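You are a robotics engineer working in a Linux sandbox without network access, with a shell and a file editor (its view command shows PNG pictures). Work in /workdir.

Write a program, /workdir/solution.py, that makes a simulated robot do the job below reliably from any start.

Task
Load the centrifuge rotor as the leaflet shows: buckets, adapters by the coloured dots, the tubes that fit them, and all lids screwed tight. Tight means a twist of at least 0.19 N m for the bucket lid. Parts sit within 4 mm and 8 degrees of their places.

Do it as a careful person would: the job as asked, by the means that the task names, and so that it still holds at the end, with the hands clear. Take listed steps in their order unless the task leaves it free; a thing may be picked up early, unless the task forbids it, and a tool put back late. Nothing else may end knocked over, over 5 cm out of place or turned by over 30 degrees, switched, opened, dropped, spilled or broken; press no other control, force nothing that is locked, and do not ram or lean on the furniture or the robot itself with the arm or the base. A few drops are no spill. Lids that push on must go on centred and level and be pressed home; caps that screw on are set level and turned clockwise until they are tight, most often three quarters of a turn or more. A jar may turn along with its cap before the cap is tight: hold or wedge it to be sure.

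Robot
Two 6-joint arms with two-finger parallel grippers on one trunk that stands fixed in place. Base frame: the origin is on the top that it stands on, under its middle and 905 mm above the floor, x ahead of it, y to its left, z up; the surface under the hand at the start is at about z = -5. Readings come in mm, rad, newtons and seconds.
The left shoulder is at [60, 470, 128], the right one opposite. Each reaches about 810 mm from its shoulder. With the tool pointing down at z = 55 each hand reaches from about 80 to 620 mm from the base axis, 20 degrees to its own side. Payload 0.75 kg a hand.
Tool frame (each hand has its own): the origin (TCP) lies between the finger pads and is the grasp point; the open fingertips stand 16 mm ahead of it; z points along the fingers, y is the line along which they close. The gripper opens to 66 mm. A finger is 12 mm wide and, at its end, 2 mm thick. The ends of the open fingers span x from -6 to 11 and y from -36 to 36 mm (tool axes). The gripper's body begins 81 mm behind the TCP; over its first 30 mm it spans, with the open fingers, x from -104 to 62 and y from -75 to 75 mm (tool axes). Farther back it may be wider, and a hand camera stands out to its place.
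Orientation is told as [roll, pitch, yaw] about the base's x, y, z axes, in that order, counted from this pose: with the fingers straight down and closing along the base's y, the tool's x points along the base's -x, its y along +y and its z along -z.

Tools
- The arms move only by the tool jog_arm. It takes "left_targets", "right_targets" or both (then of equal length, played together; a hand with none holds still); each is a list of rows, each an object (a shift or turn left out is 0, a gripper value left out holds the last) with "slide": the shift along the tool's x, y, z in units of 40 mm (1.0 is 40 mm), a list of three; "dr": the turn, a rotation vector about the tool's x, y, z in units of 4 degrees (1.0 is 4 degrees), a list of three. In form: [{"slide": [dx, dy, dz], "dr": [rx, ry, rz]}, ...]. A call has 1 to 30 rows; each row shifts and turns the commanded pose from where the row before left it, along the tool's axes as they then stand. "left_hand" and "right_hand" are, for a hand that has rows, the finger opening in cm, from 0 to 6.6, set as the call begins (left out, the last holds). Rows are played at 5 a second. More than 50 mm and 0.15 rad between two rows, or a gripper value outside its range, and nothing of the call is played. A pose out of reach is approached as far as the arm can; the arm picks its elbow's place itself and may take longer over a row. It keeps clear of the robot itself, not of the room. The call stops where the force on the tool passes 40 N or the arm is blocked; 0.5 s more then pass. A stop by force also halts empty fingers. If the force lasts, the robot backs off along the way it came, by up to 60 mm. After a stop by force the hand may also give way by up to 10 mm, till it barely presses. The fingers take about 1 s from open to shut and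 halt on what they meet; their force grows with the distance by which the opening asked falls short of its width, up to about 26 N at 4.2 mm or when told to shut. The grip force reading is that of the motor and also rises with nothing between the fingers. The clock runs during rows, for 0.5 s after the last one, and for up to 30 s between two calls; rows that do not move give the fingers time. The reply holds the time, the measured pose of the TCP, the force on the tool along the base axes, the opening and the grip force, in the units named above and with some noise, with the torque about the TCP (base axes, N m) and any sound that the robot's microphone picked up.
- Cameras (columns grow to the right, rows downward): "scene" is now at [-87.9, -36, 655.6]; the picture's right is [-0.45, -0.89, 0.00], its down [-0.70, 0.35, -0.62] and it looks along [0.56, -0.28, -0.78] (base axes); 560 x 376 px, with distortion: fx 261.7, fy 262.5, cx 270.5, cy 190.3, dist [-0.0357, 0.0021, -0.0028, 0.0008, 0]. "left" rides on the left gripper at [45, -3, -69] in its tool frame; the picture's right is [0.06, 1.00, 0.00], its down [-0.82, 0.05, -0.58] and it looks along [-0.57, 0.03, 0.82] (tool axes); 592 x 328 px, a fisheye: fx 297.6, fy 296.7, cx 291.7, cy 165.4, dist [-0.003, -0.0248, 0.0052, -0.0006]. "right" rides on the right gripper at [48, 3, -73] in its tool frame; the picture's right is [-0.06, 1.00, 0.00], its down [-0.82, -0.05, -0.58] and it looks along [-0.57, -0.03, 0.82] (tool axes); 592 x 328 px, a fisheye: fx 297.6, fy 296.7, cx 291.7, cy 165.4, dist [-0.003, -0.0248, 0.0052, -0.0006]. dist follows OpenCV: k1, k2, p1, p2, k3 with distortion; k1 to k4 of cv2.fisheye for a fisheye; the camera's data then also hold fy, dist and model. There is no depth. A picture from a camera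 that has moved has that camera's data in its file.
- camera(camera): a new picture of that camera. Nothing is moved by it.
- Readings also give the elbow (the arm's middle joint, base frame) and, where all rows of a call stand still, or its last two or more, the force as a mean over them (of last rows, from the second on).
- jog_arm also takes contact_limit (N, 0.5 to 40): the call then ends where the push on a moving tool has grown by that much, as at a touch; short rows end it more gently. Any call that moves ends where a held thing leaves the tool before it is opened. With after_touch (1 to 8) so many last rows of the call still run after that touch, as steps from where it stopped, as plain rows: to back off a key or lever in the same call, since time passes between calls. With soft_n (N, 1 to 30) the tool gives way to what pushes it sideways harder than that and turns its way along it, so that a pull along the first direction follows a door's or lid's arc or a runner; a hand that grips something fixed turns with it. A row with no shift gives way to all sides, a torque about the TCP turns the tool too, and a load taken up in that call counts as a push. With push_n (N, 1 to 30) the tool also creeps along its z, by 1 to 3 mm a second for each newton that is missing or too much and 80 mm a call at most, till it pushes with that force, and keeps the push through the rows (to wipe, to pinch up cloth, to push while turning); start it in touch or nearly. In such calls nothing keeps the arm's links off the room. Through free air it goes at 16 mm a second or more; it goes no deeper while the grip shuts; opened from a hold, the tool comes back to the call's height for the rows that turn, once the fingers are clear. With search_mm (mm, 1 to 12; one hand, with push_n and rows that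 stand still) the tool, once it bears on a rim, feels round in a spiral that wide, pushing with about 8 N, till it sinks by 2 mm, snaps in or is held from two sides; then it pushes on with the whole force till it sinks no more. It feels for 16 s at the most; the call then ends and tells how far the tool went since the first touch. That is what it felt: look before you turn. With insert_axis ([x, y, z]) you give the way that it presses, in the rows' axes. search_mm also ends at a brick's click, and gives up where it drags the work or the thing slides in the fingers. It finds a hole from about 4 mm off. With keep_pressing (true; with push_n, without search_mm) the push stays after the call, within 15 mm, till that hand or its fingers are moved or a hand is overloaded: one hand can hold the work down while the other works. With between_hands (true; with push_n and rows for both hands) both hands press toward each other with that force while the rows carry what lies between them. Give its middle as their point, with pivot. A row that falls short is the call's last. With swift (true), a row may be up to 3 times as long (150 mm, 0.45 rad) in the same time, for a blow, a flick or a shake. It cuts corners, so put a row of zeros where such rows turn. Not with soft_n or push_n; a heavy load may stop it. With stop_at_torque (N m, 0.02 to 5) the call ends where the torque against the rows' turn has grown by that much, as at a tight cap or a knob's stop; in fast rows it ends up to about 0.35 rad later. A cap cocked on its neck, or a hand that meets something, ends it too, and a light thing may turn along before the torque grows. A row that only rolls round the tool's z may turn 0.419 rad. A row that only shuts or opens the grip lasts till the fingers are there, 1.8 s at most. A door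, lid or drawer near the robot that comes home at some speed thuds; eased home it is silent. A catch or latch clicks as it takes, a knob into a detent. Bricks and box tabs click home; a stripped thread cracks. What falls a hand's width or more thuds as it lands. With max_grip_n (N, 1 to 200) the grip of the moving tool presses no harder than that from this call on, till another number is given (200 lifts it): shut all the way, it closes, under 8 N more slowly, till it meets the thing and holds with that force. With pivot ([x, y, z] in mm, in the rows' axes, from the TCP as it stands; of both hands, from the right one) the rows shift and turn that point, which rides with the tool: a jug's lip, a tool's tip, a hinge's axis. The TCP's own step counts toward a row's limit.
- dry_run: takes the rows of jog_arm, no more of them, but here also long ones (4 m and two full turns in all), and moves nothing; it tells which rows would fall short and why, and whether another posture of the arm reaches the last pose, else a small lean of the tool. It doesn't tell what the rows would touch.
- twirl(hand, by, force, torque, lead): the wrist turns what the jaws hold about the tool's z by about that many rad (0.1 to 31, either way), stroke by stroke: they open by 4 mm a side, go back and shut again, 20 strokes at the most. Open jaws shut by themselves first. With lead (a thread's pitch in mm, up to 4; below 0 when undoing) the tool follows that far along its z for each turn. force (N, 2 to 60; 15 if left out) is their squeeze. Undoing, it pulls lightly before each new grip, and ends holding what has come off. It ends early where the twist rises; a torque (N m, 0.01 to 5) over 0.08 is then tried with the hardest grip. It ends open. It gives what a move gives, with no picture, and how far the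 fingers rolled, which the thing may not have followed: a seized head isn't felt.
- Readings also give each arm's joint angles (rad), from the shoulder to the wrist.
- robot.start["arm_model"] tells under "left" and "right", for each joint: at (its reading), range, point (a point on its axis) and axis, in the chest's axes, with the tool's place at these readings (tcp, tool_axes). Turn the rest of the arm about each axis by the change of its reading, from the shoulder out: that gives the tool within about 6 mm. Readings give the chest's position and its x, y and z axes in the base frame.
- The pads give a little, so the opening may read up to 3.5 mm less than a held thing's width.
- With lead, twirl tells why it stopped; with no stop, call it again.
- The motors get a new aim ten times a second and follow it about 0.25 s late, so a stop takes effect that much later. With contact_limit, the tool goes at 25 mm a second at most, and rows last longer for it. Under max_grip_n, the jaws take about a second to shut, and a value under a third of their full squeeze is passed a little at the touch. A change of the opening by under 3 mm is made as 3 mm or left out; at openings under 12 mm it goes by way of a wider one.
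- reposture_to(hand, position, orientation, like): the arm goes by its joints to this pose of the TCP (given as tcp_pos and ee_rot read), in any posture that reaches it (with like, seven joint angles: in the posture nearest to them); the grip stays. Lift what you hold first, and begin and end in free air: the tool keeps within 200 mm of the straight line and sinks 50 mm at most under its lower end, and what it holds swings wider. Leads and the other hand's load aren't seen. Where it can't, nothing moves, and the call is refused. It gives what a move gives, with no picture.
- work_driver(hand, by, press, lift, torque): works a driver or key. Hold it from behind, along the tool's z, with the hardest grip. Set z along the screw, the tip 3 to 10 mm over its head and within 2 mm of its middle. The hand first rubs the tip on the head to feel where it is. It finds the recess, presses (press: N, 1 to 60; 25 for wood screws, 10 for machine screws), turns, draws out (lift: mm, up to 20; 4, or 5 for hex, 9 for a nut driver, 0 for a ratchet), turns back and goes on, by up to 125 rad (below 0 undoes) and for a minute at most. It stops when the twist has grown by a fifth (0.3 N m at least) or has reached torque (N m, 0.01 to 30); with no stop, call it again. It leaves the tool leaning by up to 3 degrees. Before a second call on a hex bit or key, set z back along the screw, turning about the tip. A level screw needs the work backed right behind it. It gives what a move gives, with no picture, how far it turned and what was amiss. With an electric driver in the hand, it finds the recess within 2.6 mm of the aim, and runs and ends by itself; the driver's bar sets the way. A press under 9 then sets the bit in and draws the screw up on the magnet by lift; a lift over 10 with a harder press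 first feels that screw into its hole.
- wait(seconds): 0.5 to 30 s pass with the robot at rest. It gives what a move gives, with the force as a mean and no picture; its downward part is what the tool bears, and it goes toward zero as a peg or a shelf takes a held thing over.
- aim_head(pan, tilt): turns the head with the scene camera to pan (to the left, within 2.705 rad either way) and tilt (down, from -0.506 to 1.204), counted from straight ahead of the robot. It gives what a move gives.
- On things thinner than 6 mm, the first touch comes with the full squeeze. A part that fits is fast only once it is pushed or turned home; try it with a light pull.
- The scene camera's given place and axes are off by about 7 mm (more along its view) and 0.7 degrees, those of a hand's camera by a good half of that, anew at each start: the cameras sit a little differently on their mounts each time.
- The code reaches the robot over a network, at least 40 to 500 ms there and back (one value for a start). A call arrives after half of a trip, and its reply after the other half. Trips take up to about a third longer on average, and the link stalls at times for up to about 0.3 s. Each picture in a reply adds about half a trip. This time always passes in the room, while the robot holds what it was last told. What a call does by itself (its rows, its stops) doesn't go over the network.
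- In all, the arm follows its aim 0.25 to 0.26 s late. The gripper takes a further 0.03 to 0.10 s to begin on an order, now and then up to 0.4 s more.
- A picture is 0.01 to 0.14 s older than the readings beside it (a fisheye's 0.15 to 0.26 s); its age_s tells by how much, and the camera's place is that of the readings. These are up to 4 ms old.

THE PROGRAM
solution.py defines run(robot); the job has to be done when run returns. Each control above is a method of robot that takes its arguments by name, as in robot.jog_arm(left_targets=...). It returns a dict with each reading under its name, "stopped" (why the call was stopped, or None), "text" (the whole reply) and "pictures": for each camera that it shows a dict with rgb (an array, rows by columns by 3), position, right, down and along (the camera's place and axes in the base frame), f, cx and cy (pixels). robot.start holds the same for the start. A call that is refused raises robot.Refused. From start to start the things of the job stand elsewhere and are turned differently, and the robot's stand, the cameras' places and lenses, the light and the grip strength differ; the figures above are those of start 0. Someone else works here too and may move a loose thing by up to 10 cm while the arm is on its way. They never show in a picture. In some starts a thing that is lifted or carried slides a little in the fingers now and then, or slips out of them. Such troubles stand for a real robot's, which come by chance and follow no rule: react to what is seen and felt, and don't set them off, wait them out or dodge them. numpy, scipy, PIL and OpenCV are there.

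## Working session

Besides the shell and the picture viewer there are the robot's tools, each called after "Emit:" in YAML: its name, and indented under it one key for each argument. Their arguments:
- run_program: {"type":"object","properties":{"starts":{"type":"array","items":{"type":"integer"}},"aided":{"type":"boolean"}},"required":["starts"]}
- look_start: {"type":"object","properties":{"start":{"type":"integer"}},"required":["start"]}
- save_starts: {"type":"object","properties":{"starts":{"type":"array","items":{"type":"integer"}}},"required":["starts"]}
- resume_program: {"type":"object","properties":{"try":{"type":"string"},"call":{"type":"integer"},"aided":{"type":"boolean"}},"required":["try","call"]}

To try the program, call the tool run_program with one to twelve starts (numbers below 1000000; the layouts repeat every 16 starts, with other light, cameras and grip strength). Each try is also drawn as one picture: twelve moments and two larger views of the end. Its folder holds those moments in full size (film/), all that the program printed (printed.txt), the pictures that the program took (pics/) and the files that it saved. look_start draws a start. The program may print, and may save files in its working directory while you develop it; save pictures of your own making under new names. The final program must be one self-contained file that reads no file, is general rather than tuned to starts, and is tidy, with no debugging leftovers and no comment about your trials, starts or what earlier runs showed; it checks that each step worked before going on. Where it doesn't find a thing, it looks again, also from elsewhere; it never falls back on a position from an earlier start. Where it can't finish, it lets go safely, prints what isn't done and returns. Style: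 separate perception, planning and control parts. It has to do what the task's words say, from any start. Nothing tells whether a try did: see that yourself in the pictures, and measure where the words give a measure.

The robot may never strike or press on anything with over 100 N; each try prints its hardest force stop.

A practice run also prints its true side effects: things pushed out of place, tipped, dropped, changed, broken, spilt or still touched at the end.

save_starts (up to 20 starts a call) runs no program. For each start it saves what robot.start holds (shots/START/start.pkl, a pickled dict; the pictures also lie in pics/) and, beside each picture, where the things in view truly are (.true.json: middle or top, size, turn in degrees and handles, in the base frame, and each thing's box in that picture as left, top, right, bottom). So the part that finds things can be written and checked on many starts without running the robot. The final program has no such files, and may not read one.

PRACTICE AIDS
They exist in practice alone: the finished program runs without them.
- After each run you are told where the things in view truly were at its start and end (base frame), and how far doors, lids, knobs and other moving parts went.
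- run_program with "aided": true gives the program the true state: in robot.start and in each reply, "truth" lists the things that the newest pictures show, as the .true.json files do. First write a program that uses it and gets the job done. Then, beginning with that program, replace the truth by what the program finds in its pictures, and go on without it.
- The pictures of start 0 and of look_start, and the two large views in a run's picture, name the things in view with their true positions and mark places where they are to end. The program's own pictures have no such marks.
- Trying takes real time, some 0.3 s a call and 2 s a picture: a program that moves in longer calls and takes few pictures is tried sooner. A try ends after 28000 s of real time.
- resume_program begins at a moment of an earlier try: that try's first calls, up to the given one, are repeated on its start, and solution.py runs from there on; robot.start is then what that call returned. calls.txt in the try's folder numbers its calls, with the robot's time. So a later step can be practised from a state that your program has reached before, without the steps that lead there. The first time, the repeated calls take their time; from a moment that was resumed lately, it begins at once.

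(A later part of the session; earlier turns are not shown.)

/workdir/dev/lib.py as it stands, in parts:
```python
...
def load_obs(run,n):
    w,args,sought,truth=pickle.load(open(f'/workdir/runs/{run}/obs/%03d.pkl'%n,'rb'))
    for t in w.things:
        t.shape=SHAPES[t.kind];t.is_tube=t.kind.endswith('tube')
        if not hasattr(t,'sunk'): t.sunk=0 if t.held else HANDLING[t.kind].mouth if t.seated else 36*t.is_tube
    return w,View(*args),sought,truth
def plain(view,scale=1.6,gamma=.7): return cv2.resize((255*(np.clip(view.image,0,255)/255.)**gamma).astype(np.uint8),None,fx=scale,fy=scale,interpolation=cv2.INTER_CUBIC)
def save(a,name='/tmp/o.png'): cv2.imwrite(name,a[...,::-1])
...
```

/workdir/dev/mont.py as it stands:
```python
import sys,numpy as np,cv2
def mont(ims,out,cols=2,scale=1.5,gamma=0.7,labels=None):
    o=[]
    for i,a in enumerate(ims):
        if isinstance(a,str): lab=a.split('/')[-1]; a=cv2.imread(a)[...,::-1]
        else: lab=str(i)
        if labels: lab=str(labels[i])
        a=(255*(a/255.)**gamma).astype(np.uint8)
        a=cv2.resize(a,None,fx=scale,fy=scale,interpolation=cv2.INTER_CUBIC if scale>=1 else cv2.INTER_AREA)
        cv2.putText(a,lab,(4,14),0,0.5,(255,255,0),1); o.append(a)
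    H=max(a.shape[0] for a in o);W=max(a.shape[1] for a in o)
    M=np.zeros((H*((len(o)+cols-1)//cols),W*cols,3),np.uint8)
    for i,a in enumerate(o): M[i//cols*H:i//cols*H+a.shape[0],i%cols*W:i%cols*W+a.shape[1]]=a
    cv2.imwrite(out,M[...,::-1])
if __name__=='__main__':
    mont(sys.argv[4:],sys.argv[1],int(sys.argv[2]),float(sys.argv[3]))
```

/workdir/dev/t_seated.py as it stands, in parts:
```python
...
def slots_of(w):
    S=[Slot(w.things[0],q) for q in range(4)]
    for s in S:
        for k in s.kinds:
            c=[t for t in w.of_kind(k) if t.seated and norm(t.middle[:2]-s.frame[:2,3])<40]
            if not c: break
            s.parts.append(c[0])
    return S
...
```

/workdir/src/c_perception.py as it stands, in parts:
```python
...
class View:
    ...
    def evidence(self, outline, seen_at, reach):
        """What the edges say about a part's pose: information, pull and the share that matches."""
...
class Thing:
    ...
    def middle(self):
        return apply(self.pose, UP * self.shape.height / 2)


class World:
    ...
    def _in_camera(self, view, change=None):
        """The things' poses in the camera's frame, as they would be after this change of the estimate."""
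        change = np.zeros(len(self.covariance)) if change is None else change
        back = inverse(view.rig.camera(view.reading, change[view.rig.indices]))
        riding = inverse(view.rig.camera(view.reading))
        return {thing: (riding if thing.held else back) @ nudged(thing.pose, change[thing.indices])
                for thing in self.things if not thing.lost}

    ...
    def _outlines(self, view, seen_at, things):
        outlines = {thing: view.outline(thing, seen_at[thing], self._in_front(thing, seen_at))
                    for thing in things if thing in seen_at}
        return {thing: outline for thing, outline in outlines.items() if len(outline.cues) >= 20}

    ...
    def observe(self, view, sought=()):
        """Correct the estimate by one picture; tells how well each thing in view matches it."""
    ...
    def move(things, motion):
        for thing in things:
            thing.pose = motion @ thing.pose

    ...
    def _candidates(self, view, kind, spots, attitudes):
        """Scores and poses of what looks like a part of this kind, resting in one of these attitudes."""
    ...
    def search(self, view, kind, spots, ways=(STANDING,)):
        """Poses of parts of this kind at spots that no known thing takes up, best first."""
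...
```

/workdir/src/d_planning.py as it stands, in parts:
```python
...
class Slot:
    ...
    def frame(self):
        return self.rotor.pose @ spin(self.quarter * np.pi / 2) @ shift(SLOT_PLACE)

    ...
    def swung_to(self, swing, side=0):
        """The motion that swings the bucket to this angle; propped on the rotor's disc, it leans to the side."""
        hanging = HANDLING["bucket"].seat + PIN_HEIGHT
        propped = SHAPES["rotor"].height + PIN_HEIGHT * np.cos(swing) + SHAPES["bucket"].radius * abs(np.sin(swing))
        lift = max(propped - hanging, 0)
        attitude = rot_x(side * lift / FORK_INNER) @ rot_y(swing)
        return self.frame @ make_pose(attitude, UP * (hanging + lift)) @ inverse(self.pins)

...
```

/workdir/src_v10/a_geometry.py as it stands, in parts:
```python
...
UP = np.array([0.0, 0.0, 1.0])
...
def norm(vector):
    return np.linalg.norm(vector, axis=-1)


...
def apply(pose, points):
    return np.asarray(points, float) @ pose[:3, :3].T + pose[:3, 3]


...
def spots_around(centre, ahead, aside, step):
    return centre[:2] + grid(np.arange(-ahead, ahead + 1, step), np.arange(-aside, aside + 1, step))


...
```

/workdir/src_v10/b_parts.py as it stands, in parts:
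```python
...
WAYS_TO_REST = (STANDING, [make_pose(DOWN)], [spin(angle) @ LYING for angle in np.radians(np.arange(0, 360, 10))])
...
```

Emit:
run_program:
  starts: [0,2,3,6,7,8,10,13]
  aided: true

```text
start 0: the program ran to its end; ended at 1210 s after 590 calls; force stops 0; side effects: none; picture: runs/035_start0/film.png
truly, at the start (base frame, mm): rotor bucket middle [300.0, -81.0, 38.0], turned 5.0 degrees; tube adapter middle [268.0, -420.0, 44.0], turned -85.0 degrees; wide culture tube middle [249.0, -592.0, 60.0], turned -85.0 degrees; rotor bucket middle [292.0, 19.0, 38.0], turned 5.0 degrees; tube adapter middle [358.0, -412.0, 44.0], turned -85.0 degrees; slim culture tube middle [311.0, -587.0, 60.0], turned -85.0 degrees; rotor bucket middle [390.0, -73.0, 38.0], turned 5.0 degrees; tube adapter middle [364.0, -492.0, 44.0], turned -85.0 degrees; wide culture tube middle [434.0, -577.0, 60.0], turned -85.0 degrees; rotor bucket middle [382.0, 26.0, 38.0], turned 5.0 degrees; tube adapter middle [274.0, -499.0, 44.0], turned -85.0 degrees; slim culture tube middle [372.0, -582.0, 60.0], turned -85.0 degrees; bucket lid middle [211.0, -88.0, 30.0], turned -85.0 degrees; bucket lid middle [203.0, 7.0, 30.0], turned -85.0 degrees; bucket lid middle [240.0, 105.0, 30.0], turned -85.0 degrees; bucket lid middle [330.0, 112.0, 30.0], turned -85.0 degrees
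truly, at the end (base frame, mm): rotor bucket middle [264.0, -204.0, 50.0], turned -41.0 degrees; tube adapter middle [368.0, -294.0, 60.0], turned -66.0 degrees; wide culture tube middle [367.0, -294.0, 78.0], turned -29.0 degrees; rotor bucket middle [270.0, -301.0, 50.0], turned 49.0 degrees; tube adapter middle [360.0, -198.0, 60.0], turned -67.0 degrees; slim culture tube middle [270.0, -300.0, 78.0], turned -17.0 degrees; rotor bucket middle [359.0, -198.0, 50.0], turned 49.0 degrees; tube adapter middle [264.0, -204.0, 60.0], turned -35.0 degrees; wide culture tube middle [264.0, -204.0, 78.0], turned 9.0 degrees; rotor bucket middle [367.0, -293.0, 50.0], turned -41.0 degrees; tube adapter middle [270.0, -301.0, 60.0], turned -39.0 degrees; slim culture tube middle [360.0, -198.0, 78.0], turned -38.0 degrees; bucket lid middle [264.0, -204.0, 111.0], turned -179.0 degrees; bucket lid middle [367.0, -293.0, 111.0], turned 141.0 degrees; bucket lid middle [359.0, -198.0, 111.0], turned 136.0 degrees; bucket lid middle [270.0, -301.0, 111.0], turned 120.0 degrees
135 KNOCK 1 bucket -1 25  est-true [10.8 -2.1 -2.5] tilt 1.1/15 yaw 0 est-true [10.8 -2.1 -2.5] tilt 1.1/15 yaw 0
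313 KNOCK 0 wide tube -1 34  est-true [19.9 -8.5 -0.4] tilt 0.3/29 yaw -26 est-true [ 8.5  1.2 -4.6] tilt 0.7/28 yaw 0
The rotor is loaded and all four lids are tight.
calls 590 wall 1590

start 2: the program ran to its end; ended at 1196 s after 614 calls; force stops 0; side effects: none; picture: runs/035_start2/film.png
truly, at the start (base frame, mm): rotor bucket middle [330.0, -72.0, 33.0], turned 7.0 degrees; tube adapter middle [312.0, -412.0, 39.0], turned -83.0 degrees; wide culture tube middle [301.0, -585.0, 56.0], turned -83.0 degrees; rotor bucket middle [318.0, 27.0, 33.0], turned 7.0 degrees; tube adapter middle [402.0, -401.0, 39.0], turned -83.0 degrees; slim culture tube middle [362.0, -577.0, 56.0], turned -83.0 degrees; rotor bucket middle [420.0, -61.0, 33.0], turned 7.0 degrees; tube adapter middle [412.0, -480.0, 39.0], turned -83.0 degrees; wide culture tube middle [485.0, -562.0, 56.0], turned -83.0 degrees; rotor bucket middle [407.0, 38.0, 33.0], turned 7.0 degrees; tube adapter middle [322.0, -491.0, 39.0], turned -83.0 degrees; slim culture tube middle [424.0, -569.0, 56.0], turned -83.0 degrees; bucket lid middle [241.0, -83.0, 25.0], turned -83.0 degrees; bucket lid middle [229.0, 11.0, 25.0], turned -83.0 degrees; bucket lid middle [262.0, 111.0, 25.0], turned -83.0 degrees; bucket lid middle [351.0, 122.0, 25.0], turned -83.0 degrees
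truly, at the end (base frame, mm): rotor bucket middle [395.0, -187.0, 45.0], turned 51.0 degrees; tube adapter middle [298.0, -199.0, 55.0], turned -44.0 degrees; wide culture tube middle [406.0, -282.0, 74.0], turned -32.0 degrees; rotor bucket middle [406.0, -281.0, 45.0], turned -39.0 degrees; tube adapter middle [395.0, -188.0, 55.0], turned -61.0 degrees; slim culture tube middle [311.0, -295.0, 74.0], turned -30.0 degrees; rotor bucket middle [311.0, -294.0, 45.0], turned 51.0 degrees; tube adapter middle [406.0, -281.0, 55.0], turned -61.0 degrees; wide culture tube middle [299.0, -200.0, 74.0], turned -3.0 degrees; rotor bucket middle [297.0, -199.0, 45.0], turned -38.0 degrees; tube adapter middle [311.0, -295.0, 55.0], turned -46.0 degrees; slim culture tube middle [394.0, -188.0, 74.0], turned -31.0 degrees; bucket lid middle [311.0, -294.0, 106.0], turned 168.0 degrees; bucket lid middle [297.0, -199.0, 106.0], turned 171.0 degrees; bucket lid middle [406.0, -281.0, 106.0], turned 122.0 degrees; bucket lid middle [395.0, -187.0, 106.0], turned 125.0 degrees
370 KNOCK 1 slim tube 1 16  est-true [2.5 2.9 5.5] tilt 0.7/0 yaw -30 est-true [2.9 2.5 6.3] tilt 1.2/0 yaw 1
428 KNOCK 2 lid -1 34  est-true [-17.9  17.4   7.3] tilt 2.0/28 yaw 174 est-true [ 5.4 -1.6  0.6] tilt 1.2/28 yaw 0
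The rotor is loaded and all four lids are tight.
calls 614 wall 1618

start 3: the program ran to its end; ended at 1073 s after 533 calls; force stops 0; side effects: none; picture: runs/035_start3/film.png
truly, at the start (base frame, mm): rotor bucket middle [311.0, -169.0, 42.0], turned 7.0 degrees; tube adapter middle [294.0, -509.0, 48.0], turned -83.0 degrees; wide culture tube middle [282.0, -682.0, 65.0], turned -83.0 degrees; rotor bucket middle [298.0, -70.0, 42.0], turned 7.0 degrees; tube adapter middle [383.0, -498.0, 48.0], turned -83.0 degrees; slim culture tube middle [344.0, -674.0, 65.0], turned -83.0 degrees; rotor bucket middle [400.0, -158.0, 42.0], turned 7.0 degrees; tube adapter middle [393.0, -577.0, 48.0], turned -83.0 degrees; wide culture tube middle [467.0, -658.0, 65.0], turned -83.0 degrees; rotor bucket middle [388.0, -59.0, 42.0], turned 7.0 degrees; tube adapter middle [304.0, -588.0, 48.0], turned -83.0 degrees; slim culture tube middle [405.0, -666.0, 65.0], turned -83.0 degrees; bucket lid middle [222.0, -180.0, 34.0], turned -83.0 degrees; bucket lid middle [210.0, -86.0, 34.0], turned -83.0 degrees; bucket lid middle [242.0, 14.0, 34.0], turned -83.0 degrees; bucket lid middle [332.0, 25.0, 34.0], turned -83.0 degrees
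truly, at the end (base frame, mm): rotor bucket middle [376.0, -284.0, 54.0], turned 51.0 degrees; tube adapter middle [281.0, -294.0, 64.0], turned -31.0 degrees; wide culture tube middle [387.0, -379.0, 83.0], turned -16.0 degrees; rotor bucket middle [281.0, -294.0, 54.0], turned -38.0 degrees; tube adapter middle [376.0, -283.0, 64.0], turned -44.0 degrees; slim culture tube middle [292.0, -392.0, 83.0], turned -31.0 degrees; rotor bucket middle [388.0, -378.0, 54.0], turned -39.0 degrees; tube adapter middle [388.0, -378.0, 64.0], turned -46.0 degrees; wide culture tube middle [280.0, -294.0, 83.0], turned 3.0 degrees; rotor bucket middle [293.0, -391.0, 54.0], turned 51.0 degrees; tube adapter middle [293.0, -392.0, 64.0], turned -31.0 degrees; slim culture tube middle [375.0, -284.0, 83.0], turned -13.0 degrees; bucket lid middle [293.0, -391.0, 115.0], turned 158.0 degrees; bucket lid middle [376.0, -284.0, 115.0], turned 144.0 degrees; bucket lid middle [388.0, -378.0, 115.0], turned 128.0 degrees; bucket lid middle [281.0, -294.0, 115.0], turned 169.0 degrees
294 KNOCK 1 slim tube 1 24  est-true [-3.7  4.4 -3.5] tilt 0.3/0 yaw -15 est-true [-5.   3.4 -2.5] tilt 0.6/0 yaw 1
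388 KNOCK 2 wide tube -1 22  est-true [-11.7   4.6  -6.6] tilt 0.2/20 yaw 2 est-true [-4.4  0.3 -8. ] tilt 0.6/18 yaw 2
The rotor is loaded and all four lids are tight.
calls 533 wall 1506

start 6: the program ran to its end; ended at 1411 s after 674 calls; force stops 0; side effects: none; picture: runs/035_start6/film.png
truly, at the start (base frame, mm): rotor bucket middle [329.0, 213.0, 35.0], turned -8.0 degrees; tube adapter middle [224.0, -111.0, 41.0], turned -98.0 degrees; wide culture tube middle [169.0, -275.0, 57.0], turned -98.0 degrees; rotor bucket middle [342.0, 312.0, 35.0], turned -8.0 degrees; tube adapter middle [314.0, -123.0, 41.0], turned -98.0 degrees; slim culture tube middle [230.0, -283.0, 57.0], turned -98.0 degrees; rotor bucket middle [418.0, 201.0, 35.0], turned -8.0 degrees; tube adapter middle [303.0, -202.0, 41.0], turned -98.0 degrees; wide culture tube middle [353.0, -300.0, 57.0], turned -98.0 degrees; rotor bucket middle [431.0, 300.0, 35.0], turned -8.0 degrees; tube adapter middle [214.0, -190.0, 41.0], turned -98.0 degrees; slim culture tube middle [292.0, -292.0, 57.0], turned -98.0 degrees; bucket lid middle [240.0, 225.0, 27.0], turned -98.0 degrees; bucket lid middle [252.0, 319.0, 27.0], turned -98.0 degrees; bucket lid middle [310.0, 407.0, 27.0], turned -98.0 degrees; bucket lid middle [399.0, 395.0, 27.0], turned -98.0 degrees
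truly, at the end (base frame, mm): rotor bucket middle [264.0, 97.0, 47.0], turned -54.0 degrees; tube adapter middle [265.0, 97.0, 57.0], turned -96.0 degrees; wide culture tube middle [350.0, -9.0, 75.0], turned -106.0 degrees; rotor bucket middle [253.0, 1.0, 47.0], turned 36.0 degrees; tube adapter middle [253.0, 1.0, 57.0], turned -92.0 degrees; slim culture tube middle [253.0, 1.0, 75.0], turned -59.0 degrees; rotor bucket middle [362.0, 84.0, 47.0], turned 36.0 degrees; tube adapter middle [349.0, -10.0, 57.0], turned -90.0 degrees; wide culture tube middle [265.0, 98.0, 75.0], turned -65.0 degrees; rotor bucket middle [349.0, -10.0, 47.0], turned -54.0 degrees; tube adapter middle [361.0, 83.0, 57.0], turned -63.0 degrees; slim culture tube middle [360.0, 83.0, 75.0], turned -63.0 degrees; bucket lid middle [264.0, 97.0, 108.0], turned 152.0 degrees; bucket lid middle [362.0, 84.0, 108.0], turned 168.0 degrees; bucket lid middle [349.0, -10.0, 108.0], turned 53.0 degrees; bucket lid middle [253.0, 1.0, 108.0], turned 167.0 degrees
88 the left arm does not reach that far
207 KNOCK 1 bucket 1 16  est-true [ 1.  -2.9  4.5] tilt 0.9/0 yaw -1 est-true [ 1.  -2.9  4.5] tilt 0.9/0 yaw -1
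508 the lid is not where it was
576 KNOCK 2 wide tube -1 34  est-true [-9.2  4.5  2.6] tilt 0.5/33 yaw -70 est-true [ 2.  -7.  -2.2] tilt 0.7/32 yaw 6
The rotor is loaded and all four lids are tight.
calls 674 wall 1852

start 7: the program ran to its end; ended at 1190 s after 565 calls; force stops 0; side effects: none; picture: runs/035_start7/film.png
truly, at the start (base frame, mm): rotor bucket middle [292.0, -83.0, 34.0], turned 4.0 degrees; tube adapter middle [257.0, -422.0, 40.0], turned -86.0 degrees; wide culture tube middle [236.0, -594.0, 56.0], turned -86.0 degrees; rotor bucket middle [284.0, 17.0, 34.0], turned 4.0 degrees; tube adapter middle [346.0, -415.0, 40.0], turned -86.0 degrees; slim culture tube middle [298.0, -589.0, 56.0], turned -86.0 degrees; rotor bucket middle [382.0, -77.0, 34.0], turned 4.0 degrees; tube adapter middle [352.0, -495.0, 40.0], turned -86.0 degrees; wide culture tube middle [422.0, -580.0, 56.0], turned -86.0 degrees; rotor bucket middle [374.0, 23.0, 34.0], turned 4.0 degrees; tube adapter middle [262.0, -501.0, 40.0], turned -86.0 degrees; slim culture tube middle [360.0, -585.0, 56.0], turned -86.0 degrees; bucket lid middle [202.0, -90.0, 26.0], turned -86.0 degrees; bucket lid middle [195.0, 5.0, 26.0], turned -86.0 degrees; bucket lid middle [233.0, 103.0, 26.0], turned -86.0 degrees; bucket lid middle [323.0, 110.0, 26.0], turned -86.0 degrees
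truly, at the end (base frame, mm): rotor bucket middle [261.0, -303.0, 46.0], turned 48.0 degrees; tube adapter middle [358.0, -295.0, 56.0], turned -68.0 degrees; wide culture tube middle [359.0, -296.0, 74.0], turned -22.0 degrees; rotor bucket middle [255.0, -206.0, 46.0], turned -41.0 degrees; tube adapter middle [351.0, -201.0, 56.0], turned -52.0 degrees; slim culture tube middle [260.0, -303.0, 74.0], turned -20.0 degrees; rotor bucket middle [351.0, -201.0, 46.0], turned 48.0 degrees; tube adapter middle [255.0, -206.0, 56.0], turned -36.0 degrees; wide culture tube middle [254.0, -206.0, 74.0], turned 3.0 degrees; rotor bucket middle [358.0, -295.0, 46.0], turned -42.0 degrees; tube adapter middle [261.0, -303.0, 56.0], turned -40.0 degrees; slim culture tube middle [352.0, -201.0, 74.0], turned -22.0 degrees; bucket lid middle [351.0, -201.0, 107.0], turned 147.0 degrees; bucket lid middle [358.0, -295.0, 107.0], turned 135.0 degrees; bucket lid middle [261.0, -303.0, 107.0], turned 151.0 degrees; bucket lid middle [255.0, -206.0, 107.0], turned 152.0 degrees
298 KNOCK 1 slim tube -1 29  est-true [10.1 12.7  3.6] tilt 0.3/30 yaw -24 est-true [ 0.   0.9 -0.4] tilt 0.5/28 yaw 2
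403 KNOCK 2 wide tube -1 30  est-true [-3.9  7.7  2.4] tilt 0.5/30 yaw 9 est-true [ 6.5 -0.5 -0.9] tilt 0.8/28 yaw 1
The rotor is loaded and all four lids are tight.
calls 565 wall 1617

start 8: the program ran to its end; ended at 1338 s after 672 calls; force stops 0; side effects: none; picture: runs/035_start8/film.png
truly, at the start (base frame, mm): rotor bucket middle [312.0, 104.0, 39.0], turned 2.0 degrees; tube adapter middle [267.0, -234.0, 45.0], turned -88.0 degrees; wide culture tube middle [241.0, -405.0, 62.0], turned -88.0 degrees; rotor bucket middle [308.0, 204.0, 39.0], turned 2.0 degrees; tube adapter middle [357.0, -230.0, 45.0], turned -88.0 degrees; slim culture tube middle [303.0, -402.0, 62.0], turned -88.0 degrees; rotor bucket middle [402.0, 108.0, 39.0], turned 2.0 degrees; tube adapter middle [360.0, -310.0, 45.0], turned -88.0 degrees; wide culture tube middle [427.0, -397.0, 62.0], turned -88.0 degrees; rotor bucket middle [398.0, 207.0, 39.0], turned 2.0 degrees; tube adapter middle [270.0, -314.0, 45.0], turned -88.0 degrees; slim culture tube middle [365.0, -400.0, 62.0], turned -88.0 degrees; bucket lid middle [222.0, 100.0, 31.0], turned -88.0 degrees; bucket lid middle [218.0, 195.0, 31.0], turned -88.0 degrees; bucket lid middle [259.0, 292.0, 31.0], turned -88.0 degrees; bucket lid middle [349.0, 295.0, 31.0], turned -88.0 degrees
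truly, at the end (base frame, mm): rotor bucket middle [371.0, -111.0, 51.0], turned -44.0 degrees; tube adapter middle [371.0, -111.0, 61.0], turned -83.0 degrees; wide culture tube middle [271.0, -20.0, 80.0], turned -39.0 degrees; rotor bucket middle [275.0, -117.0, 51.0], turned -133.0 degrees; tube adapter middle [365.0, -15.0, 61.0], turned -71.0 degrees; slim culture tube middle [365.0, -14.0, 80.0], turned -41.0 degrees; rotor bucket middle [270.0, -20.0, 51.0], turned -43.0 degrees; tube adapter middle [271.0, -20.0, 61.0], turned -52.0 degrees; wide culture tube middle [372.0, -111.0, 80.0], turned -84.0 degrees; rotor bucket middle [365.0, -15.0, 51.0], turned 46.0 degrees; tube adapter middle [275.0, -117.0, 61.0], turned -55.0 degrees; slim culture tube middle [274.0, -117.0, 80.0], turned -37.0 degrees; bucket lid middle [365.0, -15.0, 112.0], turned 130.0 degrees; bucket lid middle [275.0, -117.0, 112.0], turned 28.0 degrees; bucket lid middle [371.0, -111.0, 112.0], turned 103.0 degrees; bucket lid middle [270.0, -20.0, 112.0], turned 101.0 degrees
210 KNOCK 2 bucket -1 21  est-true [ 3.4 -0.1  0.3] tilt 0.1/0 yaw -1 est-true [ 3.4 -0.1  0.3] tilt 0.1/0 yaw -1
421 KNOCK 2 wide tube -1 26  est-true [-2.5  6.  -3.5] tilt 0.2/23 yaw -36 est-true [ 5.6 -2.3 -5.6] tilt 0.5/22 yaw -1
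The rotor is loaded and all four lids are tight.
calls 672 wall 1737

start 10: the program ran to its end; ended at 1223 s after 633 calls; force stops 0; side effects: none; picture: runs/035_start10/film.png
truly, at the start (base frame, mm): rotor bucket middle [295.0, 200.0, 40.0], turned -9.0 degrees; tube adapter middle [183.0, -122.0, 46.0], turned -99.0 degrees; wide culture tube middle [124.0, -284.0, 62.0], turned -99.0 degrees; rotor bucket middle [311.0, 298.0, 40.0], turned -9.0 degrees; tube adapter middle [272.0, -136.0, 46.0], turned -99.0 degrees; slim culture tube middle [185.0, -294.0, 62.0], turned -99.0 degrees; rotor bucket middle [384.0, 185.0, 40.0], turned -9.0 degrees; tube adapter middle [260.0, -215.0, 46.0], turned -99.0 degrees; wide culture tube middle [308.0, -314.0, 62.0], turned -99.0 degrees; rotor bucket middle [400.0, 284.0, 40.0], turned -9.0 degrees; tube adapter middle [171.0, -201.0, 46.0], turned -99.0 degrees; slim culture tube middle [246.0, -304.0, 62.0], turned -99.0 degrees; bucket lid middle [207.0, 214.0, 32.0], turned -99.0 degrees; bucket lid middle [221.0, 308.0, 32.0], turned -99.0 degrees; bucket lid middle [281.0, 394.0, 32.0], turned -99.0 degrees; bucket lid middle [370.0, 380.0, 32.0], turned -99.0 degrees
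truly, at the end (base frame, mm): rotor bucket middle [310.0, -24.0, 52.0], turned -55.0 degrees; tube adapter middle [230.0, 86.0, 62.0], turned -110.0 degrees; wide culture tube middle [310.0, -22.0, 80.0], turned -79.0 degrees; rotor bucket middle [325.0, 70.0, 52.0], turned 36.0 degrees; tube adapter middle [325.0, 70.0, 62.0], turned -78.0 degrees; slim culture tube middle [215.0, -11.0, 80.0], turned -95.0 degrees; rotor bucket middle [215.0, -10.0, 52.0], turned 35.0 degrees; tube adapter middle [310.0, -23.0, 62.0], turned -79.0 degrees; wide culture tube middle [230.0, 86.0, 80.0], turned -62.0 degrees; rotor bucket middle [230.0, 86.0, 52.0], turned -55.0 degrees; tube adapter middle [216.0, -11.0, 62.0], turned -95.0 degrees; slim culture tube middle [325.0, 70.0, 80.0], turned -78.0 degrees; bucket lid middle [310.0, -24.0, 113.0], turned 109.0 degrees; bucket lid middle [230.0, 86.0, 113.0], turned 136.0 degrees; bucket lid middle [325.0, 70.0, 113.0], turned 138.0 degrees; bucket lid middle [215.0, -10.0, 113.0], turned 125.0 degrees
231 KNOCK 2 blue adapter -1 16  est-true [ 1.2 -3.  -0.6] tilt 0.3/0 yaw -107 est-true [-0.1 -3.5 -0.6] tilt 1.2/0 yaw -0
395 KNOCK 0 wide tube -1 25  est-true [  2.8 -10.2  -4.2] tilt 0.6/22 yaw -79 est-true [-3.1 -3.  -5.4] tilt 0.8/20 yaw -1
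408 the lid does not pass over the tube
The rotor is loaded and all four lids are tight.
calls 633 wall 1668

start 13: the program ran to its end; ended at 1077 s after 512 calls; force stops 0; side effects: none; picture: runs/035_start13/film.png
truly, at the start (base frame, mm): rotor bucket middle [274.0, -157.0, 34.0], turned 8.0 degrees; tube adapter middle [264.0, -498.0, 40.0], turned -82.0 degrees; wide culture tube middle [256.0, -671.0, 57.0], turned -82.0 degrees; rotor bucket middle [260.0, -59.0, 34.0], turned 8.0 degrees; tube adapter middle [353.0, -485.0, 40.0], turned -82.0 degrees; slim culture tube middle [317.0, -662.0, 57.0], turned -82.0 degrees; rotor bucket middle [363.0, -144.0, 34.0], turned 8.0 degrees; tube adapter middle [364.0, -564.0, 40.0], turned -82.0 degrees; wide culture tube middle [440.0, -643.0, 57.0], turned -82.0 degrees; rotor bucket middle [349.0, -45.0, 34.0], turned 8.0 degrees; tube adapter middle [275.0, -577.0, 40.0], turned -82.0 degrees; slim culture tube middle [379.0, -653.0, 57.0], turned -82.0 degrees; bucket lid middle [185.0, -171.0, 26.0], turned -82.0 degrees; bucket lid middle [171.0, -77.0, 26.0], turned -82.0 degrees; bucket lid middle [202.0, 24.0, 26.0], turned -82.0 degrees; bucket lid middle [291.0, 37.0, 26.0], turned -82.0 degrees
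truly, at the end (base frame, mm): rotor bucket middle [261.0, -380.0, 46.0], turned 53.0 degrees; tube adapter middle [356.0, -364.0, 56.0], turned -46.0 degrees; wide culture tube middle [247.0, -283.0, 75.0], turned -4.0 degrees; rotor bucket middle [247.0, -283.0, 46.0], turned -37.0 degrees; tube adapter middle [340.0, -269.0, 56.0], turned -44.0 degrees; slim culture tube middle [261.0, -380.0, 75.0], turned -29.0 degrees; rotor bucket middle [356.0, -364.0, 46.0], turned -38.0 degrees; tube adapter middle [247.0, -283.0, 56.0], turned -29.0 degrees; wide culture tube middle [355.0, -365.0, 75.0], turned -27.0 degrees; rotor bucket middle [341.0, -270.0, 46.0], turned 52.0 degrees; tube adapter middle [261.0, -380.0, 56.0], turned -29.0 degrees; slim culture tube middle [341.0, -269.0, 75.0], turned -14.0 degrees; bucket lid middle [261.0, -380.0, 107.0], turned 155.0 degrees; bucket lid middle [356.0, -364.0, 107.0], turned 127.0 degrees; bucket lid middle [247.0, -283.0, 107.0], turned 157.0 degrees; bucket lid middle [341.0, -270.0, 107.0], turned 172.0 degrees
147 KNOCK 0 bucket -1 23  est-true [-1.3  0.1  5.6] tilt 0.2/0 yaw -1 est-true [-1.3  0.1  5.6] tilt 0.2/0 yaw -1
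195 KNOCK 2 blue adapter -1 28  est-true [-1.6  0.9  0.4] tilt 0.3/19 yaw -27 est-true [ 1.  -1.5 -0.6] tilt 0.6/19 yaw -1
The rotor is loaded and all four lids are tight.
calls 512 wall 1521
```

```bash
cd /workdir; for d in runs/035_*; do echo $d $(grep -E "KNOCK|> check|> straighten|SETBACK|> find" $d/trace.txt | sed -E 's/ +/ /g; s/SOUND KNOCK (.) (\w+).*/KNOCK\1\2/; s/> //; s/SETBACK.*/SETBACK/' | tr '\n' ','); done; grep -n -A14 "^ 40[4-5].*> insert" runs/035_start10/trace.txt | cut -c1-230 | head -30
cat > dev/t_through.py <<'E'
exec(open('/workdir/dev/t_seated.py').read().split("if __name__")[0])
import re
out=[];rows=[]
for r in sys.argv[1:]:
    r=r.split('/')[-1];on=lid=False
    for l in open(f'/workdir/runs/{r}/trace.txt'):
        if '> take' in l: lid=' lid ' in l
        if '> insert' in l: on=lid
        elif on and (m:=re.search(r'obs (\d+)',l)):
            on=False;w,v,sought,T=load_obs(r,int(m[1]));w.observe(v,sought)
            s=min(slots_of(w),key=lambda s:norm(s.frame[:2,3]-sought[0].middle[:2]));t=s.parts[-1];res=[];P=[x.pose for x in s.parts]
            for a in (0,-25,15):
                if a: w.move(s.parts,s.swung_to(np.radians(a)))
                seen=w._in_camera(v);del seen[sought[0]];o=w._outlines(v,seen,[t]).get(t)
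                res+=[v.evidence(o,seen[t],2)[2],len(o.cues)] if o else [np.nan,0]
                for x,p in zip(s.parts,P): x.pose=p
            out.append(res)
            if res[0]<.3: print(r,m[1],t.kind,np.array(res))
out=np.array(out);print(len(out));print(np.nanpercentile(out,[0,5,25,50,95,100],axis=0))
E
python3 dev/t_through.py runs/03[125]_* | tail -30
```

```text
runs/035_start0 77 find_again bucket, 77 find_on_bench bucket, 135 KNOCK1bucket, 156 check, 159 straighten, 313 KNOCK0wide, 342 check, 345 straighten,
runs/035_start10 231 KNOCK2blue, 395 KNOCK0wide, 408 SETBACK, 416 check, 421 check, 426 straighten,
runs/035_start13 147 KNOCK0bucket, 195 KNOCK2blue, 237 check, 240 straighten,
runs/035_start2 370 KNOCK1slim, 428 KNOCK2lid, 456 check, 459 straighten,
runs/035_start3 294 KNOCK1slim, 388 KNOCK2wide, 416 check, 419 straighten,
runs/035_start6 88 SETBACK, 207 KNOCK1bucket, 481 find_again lid, 481 find_on_bench lid, 494 find_again lid, 494 find_on_bench lid, 508 SETBACK, 510 find_again lid, 510 find_on_bench lid, 520 check, 525 check, 576 KNOCK2wide, 604 check, 607 straighten,
runs/035_start7 298 KNOCK1slim, 320 check, 323 check, 326 straighten, 403 KNOCK2wide, 431 check, 434 straighten,
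runs/035_start8 210 KNOCK2bucket, 421 KNOCK2wide, 444 check, 447 straighten,
567: 405    > insert
568- 406      go l 23 [307.1 -27.2 214.2] err [-1.2  0.   8.6] [-0.4 -0.6 -0.4] q6 -27 F [ 11.9 -24.5  10.2] Tz -0.07 w 55.0 foot 162.7 est-true [ 0.1 -2.6 -0.7] tilt 0.7/1 yaw -94
569- 407      obs 134 li* 0.62 sag [0. 0. 0.]
570- 407          lid moved [ 0.  -0.1  0.1] [ 0.  0. -0.] at [308.4 -27.9 162.7] est-true [ 0.1 -2.7 -0.7] tilt 0.6/1 yaw -94
571- 408      go l 7 [307.7 -26.2 191.6] err [-0.5  1.   9. ] [-1.4 -0.7  0.2] q6 -28 F [ 11.3 -23.2  13.6] Tz -0.05 w 55.0 foot 140.2 est-true [-0.1 -3.  -1.3] tilt 1.5/1 yaw -94
572- 408      SETBACK the lid does not pass over the tube
573- 408  > recover
574- 408    > set_down
575- 409      go l 25 [389.2 119.   67.6] err [-0.9 -0.1 -5.9] [ 0.1  0.2 -0.1] q6 63 F [ 2.6 -2.7  4.5] Tz -0.00 w 55.0 foot 16.1 est-true [ 1.2 -2.8 -1.3] tilt 0.2/0 yaw -160
576- 410      obs 135 ro 0.82 li* 0.73 sag [ 0.1 -0.4  0.1]
577- 410          lid moved [ 0.1 -0.5  0.3] [-0.2 -0.   0. ] at [389.2 117.7  16.4] est-true [ 1.3 -3.2 -1. ] tilt 0.2/0 yaw -160
578- 411      go l 2 [390.3 119.3  56.4] err [ 0.1  0.4 -3.1] [ 0.  -0.1  0. ] q6 63 F [ 2.4 -2.6  5.3] Tz 0.01 w 55.0 foot 4.9 est-true [ 1.4 -3.4 -1.5] tilt 0.1/0 yaw -160
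579- 412      go l 2 [390.6 119.3  51.5] err [0.4 0.4 1.1] [-0.1 -0.  -0.1] q6 64 F [ 5.2 -1.9 16.4] Tz -0.06 w 55.0 foot 0.1 est-true [ 0.6 -3.5 -1.3] tilt 0.2/0 yaw -160
580- 414      go l 6 [391.1 126.5  92.2] err [-1.4 -0.1 -3.7] [ 0.1 -0.1  0.2] q6 63 F [-0.9  0.4 -8. ] Tz 0.01 w 66.0
581- 415      obs 136 ro 0.87 ye 0.69 bu 0.09 li* 0.72 li 0.81 sag [-0.  -0.   0.2]
035_start10 134 wide tube [ 0. 50. nan  0.  0. 54.]
035_start10 184 wide tube [ 0.   49.    0.01 55.    0.   37.  ]
035_start13 121 wide tube [ 0.05 49.    0.   52.    0.   51.  ]
035_start13 131 slim tube [ 0.   46.    0.02 51.    0.   48.  ]
035_start13 142 wide tube [ 0. 51.  0. 33.  0. 52.]
035_start13 152 slim tube [ 0. 46.  0. 50.  0. 47.]
035_start2 131 wide tube [ 0. 50.  0. 29.  0. 52.]
035_start2 144 slim tube [ 0.   47.    0.02 45.    0.01 49.  ]
035_start2 166 wide tube [ 0. 49.  0. 55.  0. 49.]
035_start2 183 slim tube [ 0.   45.    0.02 50.    0.   48.  ]
035_start3 119 slim tube [ 0. 45.  0. 49.  0. 46.]
035_start3 130 slim tube [ 0.07 46.    0.   49.    0.01 50.  ]
035_start3 146 wide tube [ 0.07 49.    0.02 51.    0.   49.  ]
035_start3 157 wide tube [ 0.08 50.    0.   29.    0.02 54.  ]
035_start6 182 slim tube [ 0.08 46.    0.02 49.    0.   47.  ]
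035_start6 208 wide tube [ 0. 49.  0. 46.  0. 51.]
035_start7 127 wide tube [ 0.   49.    0.03 53.    0.   50.  ]
035_start7 137 slim tube [ 0.05 46.    0.01 48.    0.   50.  ]
035_start7 153 slim tube [ 0.07 49.    0.   50.    0.02 49.  ]
035_start7 169 wide tube [ 0.06 50.    0.   34.    0.   52.  ]
035_start8 143 slim tube [ 0.2 48.   0.  49.   0.  50. ]
035_start8 181 slim tube [ 0.   47.    0.02 50.    0.03 49.  ]
035_start8 198 wide tube [ 0.16 50.    0.   55.    0.   32.  ]
125
[[ 0.   45.    0.    0.    0.   32.  ]
 [ 0.   45.    0.   22.2   0.   42.  ]
 [ 0.   46.    0.   36.    0.   48.  ]
 [ 0.02 49.    0.   50.    0.   50.  ]
 [ 0.38 51.    0.03 55.    0.02 53.8 ]
 [ 0.67 51.    0.1  55.    0.03 54.  ]]
```

```bash
cd /workdir && awk '$1>=74 && $1<=92' runs/035_start6/trace.txt | cut -c1-200 | head -30; echo ...; awk '$1>=476 && $1<=522' runs/035_start6/trace.txt | grep -v " go " | cut -c1-170 | head -50
```

```text
  74        obs 36 ro 1.00 bl 0.91 ye 1.00 wi 0.81 sl 0.66 sl 0.85 bu* 0.85 sag [-0.2  0.   0.2]
  74            bucket moved [-0.8 -1.7  0.4] [-2.   0.8 -0.2] at [345.7 -13.8  79.5] est-true [-0.8 -2.6  4.5] tilt 1.9/2 yaw -2
  75        go l 2 [347.4 -16.7 146.1] err [ 1.2 -0.7  1.2] [-0.2  0.   0. ] q6 32 F [-14.2  24.1  -7.6] Tz -0.06 w 51.3 foot 72.4 est-true [-0.5 -2.1  5.4] tilt 0.2/1 yaw -2
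  76        go l 3 [345.9 -15.7 166. ] err [-0.3  0.4  2.1] [-0.4 -0.4 -0.1] q6 32 F [-13.9  23.2  -8.9] Tz -0.09 w 51.3 foot 92.3 est-true [ 0.3 -2.2  5.3] tilt 0.5/1 yaw -2
  77        go l 3 [345.3 -16.4 156.4] err [-0.9 -0.3  2. ] [ 0.1  0.2 -0.1] q6 32 F [ 13.2 -21.2   3.2] Tz -0.01 w 51.3 foot 82.7 est-true [-0.7 -2.6  4.7] tilt 0.2/0 yaw -2
  78        obs 37 ro 1.00 bl 0.87 ye 1.00 wi 0.84 sl 0.75 sl 0.87 bu* 0.85 sag [-0.3  0.2 -0. ]
  78            bucket moved [-0.3  0.1 -0. ] [-0.2  0.1 -0.1] at [345.  -12.4  82.6] est-true [-0.9 -2.3  4.6] tilt 0.3/0 yaw -2
  79        go l 3 [346.6 -16.5 144.6] err [ 0.5 -0.2 -0.1] [ 0.1 -0.   0.2] q6 31 F [ 16.6 -25.1   5.1] Tz -0.05 w 51.3 foot 71.0 est-true [-1.2 -1.5  5. ] tilt 0.1/0 yaw -2
  80      go l 2 [345.6 -16.5 131.1] err [-0.5 -0.2 -5.6] [0.3 0.2 0.1] q6 31 F [ 17.  -28.3   4.2] Tz 0.07 w 51.3 foot 57.6 est-true [-1.4 -2.4  4.6] tilt 0.4/0 yaw -2
  81      go l 1 [345.4 -15.6 121. ] err [-0.7  0.7 -5.7] [ 0.3  0.2 -0. ] q6 32 F [ 15.4 -25.    1.9] Tz 0.04 w 51.3 foot 47.5 est-true [-0.6 -1.5  4.5] tilt 0.4/0 yaw -2
  82      go l 4 [345.4 -16.8 105. ] err [-0.8 -0.5 -0.7] [-0.   0.  -0.1] q6 32 F [ 15.6 -24.    1.6] Tz -0.01 w 51.3 foot 31.5 est-true [-0.4 -1.9  4.5] tilt 0.0/0 yaw -2
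  83      go l 3 [345.9 -16.6  98.9] err [-0.3 -0.3  5.2] [-0.4  0.  -0.4] q6 32 F [ 11.  -18.2   9.5] Tz -0.11 w 51.4 foot 25.3 est-true [-0.9 -0.9  4.3] tilt 0.4/2 yaw -1
  84      go l 2 [347.2 -16.6  98.1] err [ 1.  -0.3  4.3] [-0.4 -0.3 -0.3] q6 32 F [ 1.8 -3.7 15. ] Tz -0.19 w 51.4 foot 24.5 est-true [-0.4  0.1  4.5] tilt 0.5/4 yaw -1
  85      go l 10 [345.1 -16.2 159.3] err [-1.1  0.1 -4.5] [ 0.1 -0.3  0.1] q6 31 F [-13.8  23.7  -8.8] Tz 0.00 w 51.4 foot 85.7 est-true [-0.6 -0.2  4.7] tilt 0.4/4 yaw -1
  85      > line_up
  86        go l 3 [345.1 -16.7 152.7] err [-0.  -0.6 -1.5] [0.1 0.4 0.4] q6 47 F [  6.3 -10.8   5. ] Tz 0.03 w 51.4 foot 79.1 est-true [ 0.  -0.9  4.1] tilt 0.4/4 yaw -1
  87        NOTE reconsidered bucket [-1.4 -3.8 -0.1] [-3.4  1.3  1. ]
  87        obs 38 ro 0.93 bl 0.90 ye 0.97 ye 1.00 wi 0.75 wi 0.73 sl 0.80 sl 0.89 bu* 0.89 sag [-0.1  0.   0.1]
  87            bucket moved [ 0.  -0.2  0.5] [-0.1  0.1  0.4] at [344.5 -16.8  79.5] est-true [-0.4 -2.4  4.5] tilt 3.8/4 yaw 1
  88        go l 2 [344.3 -18.1 145.2] err [-0.5 -1.4  0.9] [-0.1 -0.2 -0.1] q6 49 F [-3.4  8.  -1.1] Tz -0.04 w 51.4 foot 72.1 est-true [ 0.  -1.8  5.1] tilt 0.2/0 yaw -0
  88        SETBACK the left arm does not reach that far
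  88  > recover
  88    > set_down
  89      go l 19 [191.7 -51.9  92.3] err [-1.  -0.  -2.9] [0.2 0.4 0.1] q6 31 F [ 1.5 -4.2  3.6] Tz -0.03 w 51.4 foot 19.1 est-true [-1.  -1.3  5.1] tilt 0.4/0 yaw 1
  90      obs 39 ro 1.00 bl 0.95 ye 0.72 bu* 0.94 sag [-0.3 -0.1 -0.1]
  90          bucket moved [-0.1 -0.3 -0.2] [-0.1 -0.2 -0.2] at [192.6 -47.4  19. ] est-true [-1.3 -1.5  5. ] tilt 0.3/0 yaw 1
  91      go l 3 [193.6 -51.6  80.3] err [ 1.   0.2 -0.9] [ 0.2  0.  -0. ] q6 31 F [ 0.8 -3.9  3.8] Tz 0.01 w 51.4 foot 7.1 est-true [-0.9 -1.1  5.1] tilt 0.2/0 yaw -0
  92      go l 2 [193.3 -51.6  73.7] err [0.7 0.3 1.6] [ 0.3 -0.1 -0. ] q6 31 F [ 3.  -8.9 10.5] Tz -0.04 w 51.4 foot 0.6 est-true [-1.1 -1.   4.6] tilt 0.3/0 yaw 1
...
 476    obs 152 ro 0.88 bl 0.04 ye 0.64 ye 0.73 wi 0.58 sl 0.82 sl 0.48 bu 0.05 bu 0.07 bu 0.17 li 0.86 li 0.80 li 0.45 li 0.84 sag []
 478    > take left lid tilt 0 cost 0.00 slot 3
 480      obs 153 li* 0.00 sag [0. 0. 0.]
 480          lid moved [0. 0. 0.] [0. 0. 0.] at [400.  392.5  -0.1] est-true [-56.   26.5   3.5] tilt 0.0/0 yaw -100
 480  > advance t=896 wall 1163
 481    obs 154 ro 0.88 bl 0.04 ye 0.54 ye 0.61 wi 0.60 sl 0.85 sl 0.47 bu 0.03 bu 0.05 bu 0.17 li 0.85 li 0.59 li 0.81 sag []
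 481    > find_again lid
 481      > find_on_bench lid
 484        obs 155 search lid [303.1 241.2] [461.8 365.3  27.2] ax [0.8 0.6 0. ]
 486        obs 156 search lid [434.3 359.2] [459.  362.1  21.5] ax [-0.1 -0.  -1. ]
 488        obs 157 li* 0.68 sag [-0. -0. -0.]
 488            lid moved [-0.   1.8  1.7] [-1.7 -0.7  0.6] at [461.5 364.1  53.7] est-true [ 3.4 -3.  -3.8] tilt 175.5/0 yaw -100
 490        obs 158 li* 0.67 li 0.83 sag [-0.1  0.   0.1]
 490            lid moved [-1.8 -4.   0.5] [ 5.5 -1.6 -1.3] at [459.7 360.1  54.2] est-true [ 2.4 -4.  -3.3] tilt 175.7/0 yaw -100
 490  > advance t=942 wall 1220
 491    obs 159 ro 0.86 bl 0.04 ye 0.61 ye 0.60 wi 0.62 sl 0.79 sl 0.46 bu 0.03 bu 0.04 bu 0.17 li 0.87 li 0.66 li 0.58 li 0.83 sag []
 491    > take left lid tilt -120 cost 37.52 slot [432.0, 316.0, 0]
 493      obs 160 li* 0.30 sag [0. 0. 0.]
 493          lid moved [0. 0. 0.] [0. 0. 0.] at [459.5 360.7  55.8] est-true [ 2.3 -3.4 -1.7] tilt 175.9/0 yaw -100
 493  > advance t=952 wall 1233
 494    obs 161 ro 0.86 bl 0.04 ye 0.46 ye 0.66 wi 0.54 sl 0.75 sl 0.49 bu 0.06 bu 0.10 bu 0.17 li 0.82 li 0.58 li 0.84 sag []
 494    > find_again lid
 494      > find_on_bench lid
 497        obs 162 search lid [316.  237.6] [457.9 363.4  30.6] ax [0. 0. 1.]
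 499        obs 163 search lid [432.3 358. ] [458.9 362.2  22.8] ax [-0.1  0.  -1. ]
 501        obs 164 li* 0.65 sag [-0. -0. -0.]
 501            lid moved [-0.1  1.9  0.6] [-2.  -0.7  0.7] at [461.3 364.1  53.9] est-true [ 3.2 -3.  -3.6] tilt 175.5/0 yaw -100
 503        obs 165 li* 0.66 li 0.85 sag [-0.  -0.   0.1]
 503            lid moved [-1.8 -3.7  0. ] [ 5.4 -1.6 -1.3] at [459.5 360.4  53.9] est-true [ 2.2 -3.7 -3.6] tilt 175.7/0 yaw -100
 503  > advance t=1000 wall 1294
 504    obs 166 ro 0.86 bl 0.04 ye 0.52 ye 0.70 wi 0.60 sl 0.80 sl 0.48 bu 0.03 bu 0.08 bu 0.17 li 0.87 li 0.57 li 0.57 li 0.85 sag []
 504    > take left lid tilt -120 cost 37.83 slot [432.0, 316.0, 0]
 506      obs 167 li* 0.54 sag [-0.  -0.  -0.2]
 506          lid moved [2.  2.8 5.8] [-2.6  1.5  0.8] at [461.4 363.8  61.6] est-true [ 3.4 -1.8  4. ] tilt 176.0/0 yaw -100
 508      obs 168 li* 0.44 sag [-0.  0. -0.]
 508          lid moved [ 0.6 -0.8  0.4] [ 1.   0.5 -0.2] at [462.  363.   61.9] est-true [ 3.7 -2.1  4.4] tilt 175.3/0 yaw -100
 508      SETBACK the lid is not where it was
 508  > recover
 509  > advance t=1015 wall 1311
 510    obs 169 ro 0.86 bl 0.04 ye 0.53 ye 0.62 wi 0.52 sl 0.82 sl 0.48 bu 0.03 bu 0.08 bu 0.17 li 0.82 li 0.59 li 0.79 sag []
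 510    > find_again lid
 510      > find_on_bench lid
 513        obs 170 search lid [316.6 238.7] [457.8 363.2  30.6] ax [0. 0. 1.]
 515        obs 171 search lid [432.3 357.9] [456.8 363.1  30.6] ax [-0. -0.  1.]
 517        obs 172 li* 0.70 sag [0. 0. 0.]
 517            lid moved [ 0.   0.1 -0. ] [ 0.6 -0.3  0. ] at [456.8 363.1  -0. ] est-true [ 0.6 -3.2  3.6] tilt 0.7/0 yaw -100
 519        obs 173 li* 0.82 li 0.90 sag [-0. -0.  0.]
 519            lid moved [ 0.4  0.2 -1. ] [ 0.4 -0.2  0. ] at [457.2 363.3  -1. ] est-true [ 1.  -3.2  2.6] tilt 1.1/0 yaw -100
 519  > advance t=1063 wall 1371
 520    obs 174 ro 0.86 bl 0.03 ye 0.60 ye 0.57 wi 0.64 sl 0.84 sl 0.42 bu 0.03 bu 0.04 bu 0.16 li 0.86 li 0.79 li 0.59 li 0.84 sag []
```

```bash
cd /workdir && python3 - <<'E'
exec(open('/workdir/dev/lib.py').read())
rows=[]
for n,c in ((155,(303,241)),(156,(434,359)),(163,(432,358)),(171,(432,358))):
    w,v,sought,T=load_obs('035_start6',n)
    spots=spots_around(np.array([440,360]),100,100,4)
    for a in WAYS_TO_REST:
        for s,p in w._candidates(v,'lid',spots,a): print(n,round(s,2),apply(p,UP*30.6),p[:3,2])
    rows.append(plain(v,1.2)[:390,:670])
save(np.vstack([np.hstack(rows[:2]),np.hstack(rows[2:])]))
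E
```

```text
155 0.96 [459.5  363.86  30.6 ] [0. 0. 1.]
155 0.84 [459.5  363.86  30.6 ] [0. 0. 1.]
155 0.87 [458.6  363.16  30.6 ] [-0. -0. -1.]
155 0.75 [458.6  363.16  30.6 ] [-0. -0. -1.]
155 0.96 [461.79 365.31  27.2 ] [0.83 0.56 0.  ]
156 1.03 [456.55 363.48  30.6 ] [-0. -0.  1.]
156 0.78 [456.75 361.15  30.6 ] [-0.  0. -1.]
163 0.99 [457.09 363.01  30.6 ] [-0. -0.  1.]
163 0.97 [458.96 362.    22.76] [-0.08 -0.   -1.  ]
171 1.05 [456.73 363.08  30.6 ] [-0. -0.  1.]
171 0.81 [454.82 363.54  34.39] [-0.05  0.01  1.  ]
171 1.01 [458.65 362.07  22.39] [-0.08 -0.   -1.  ]
```

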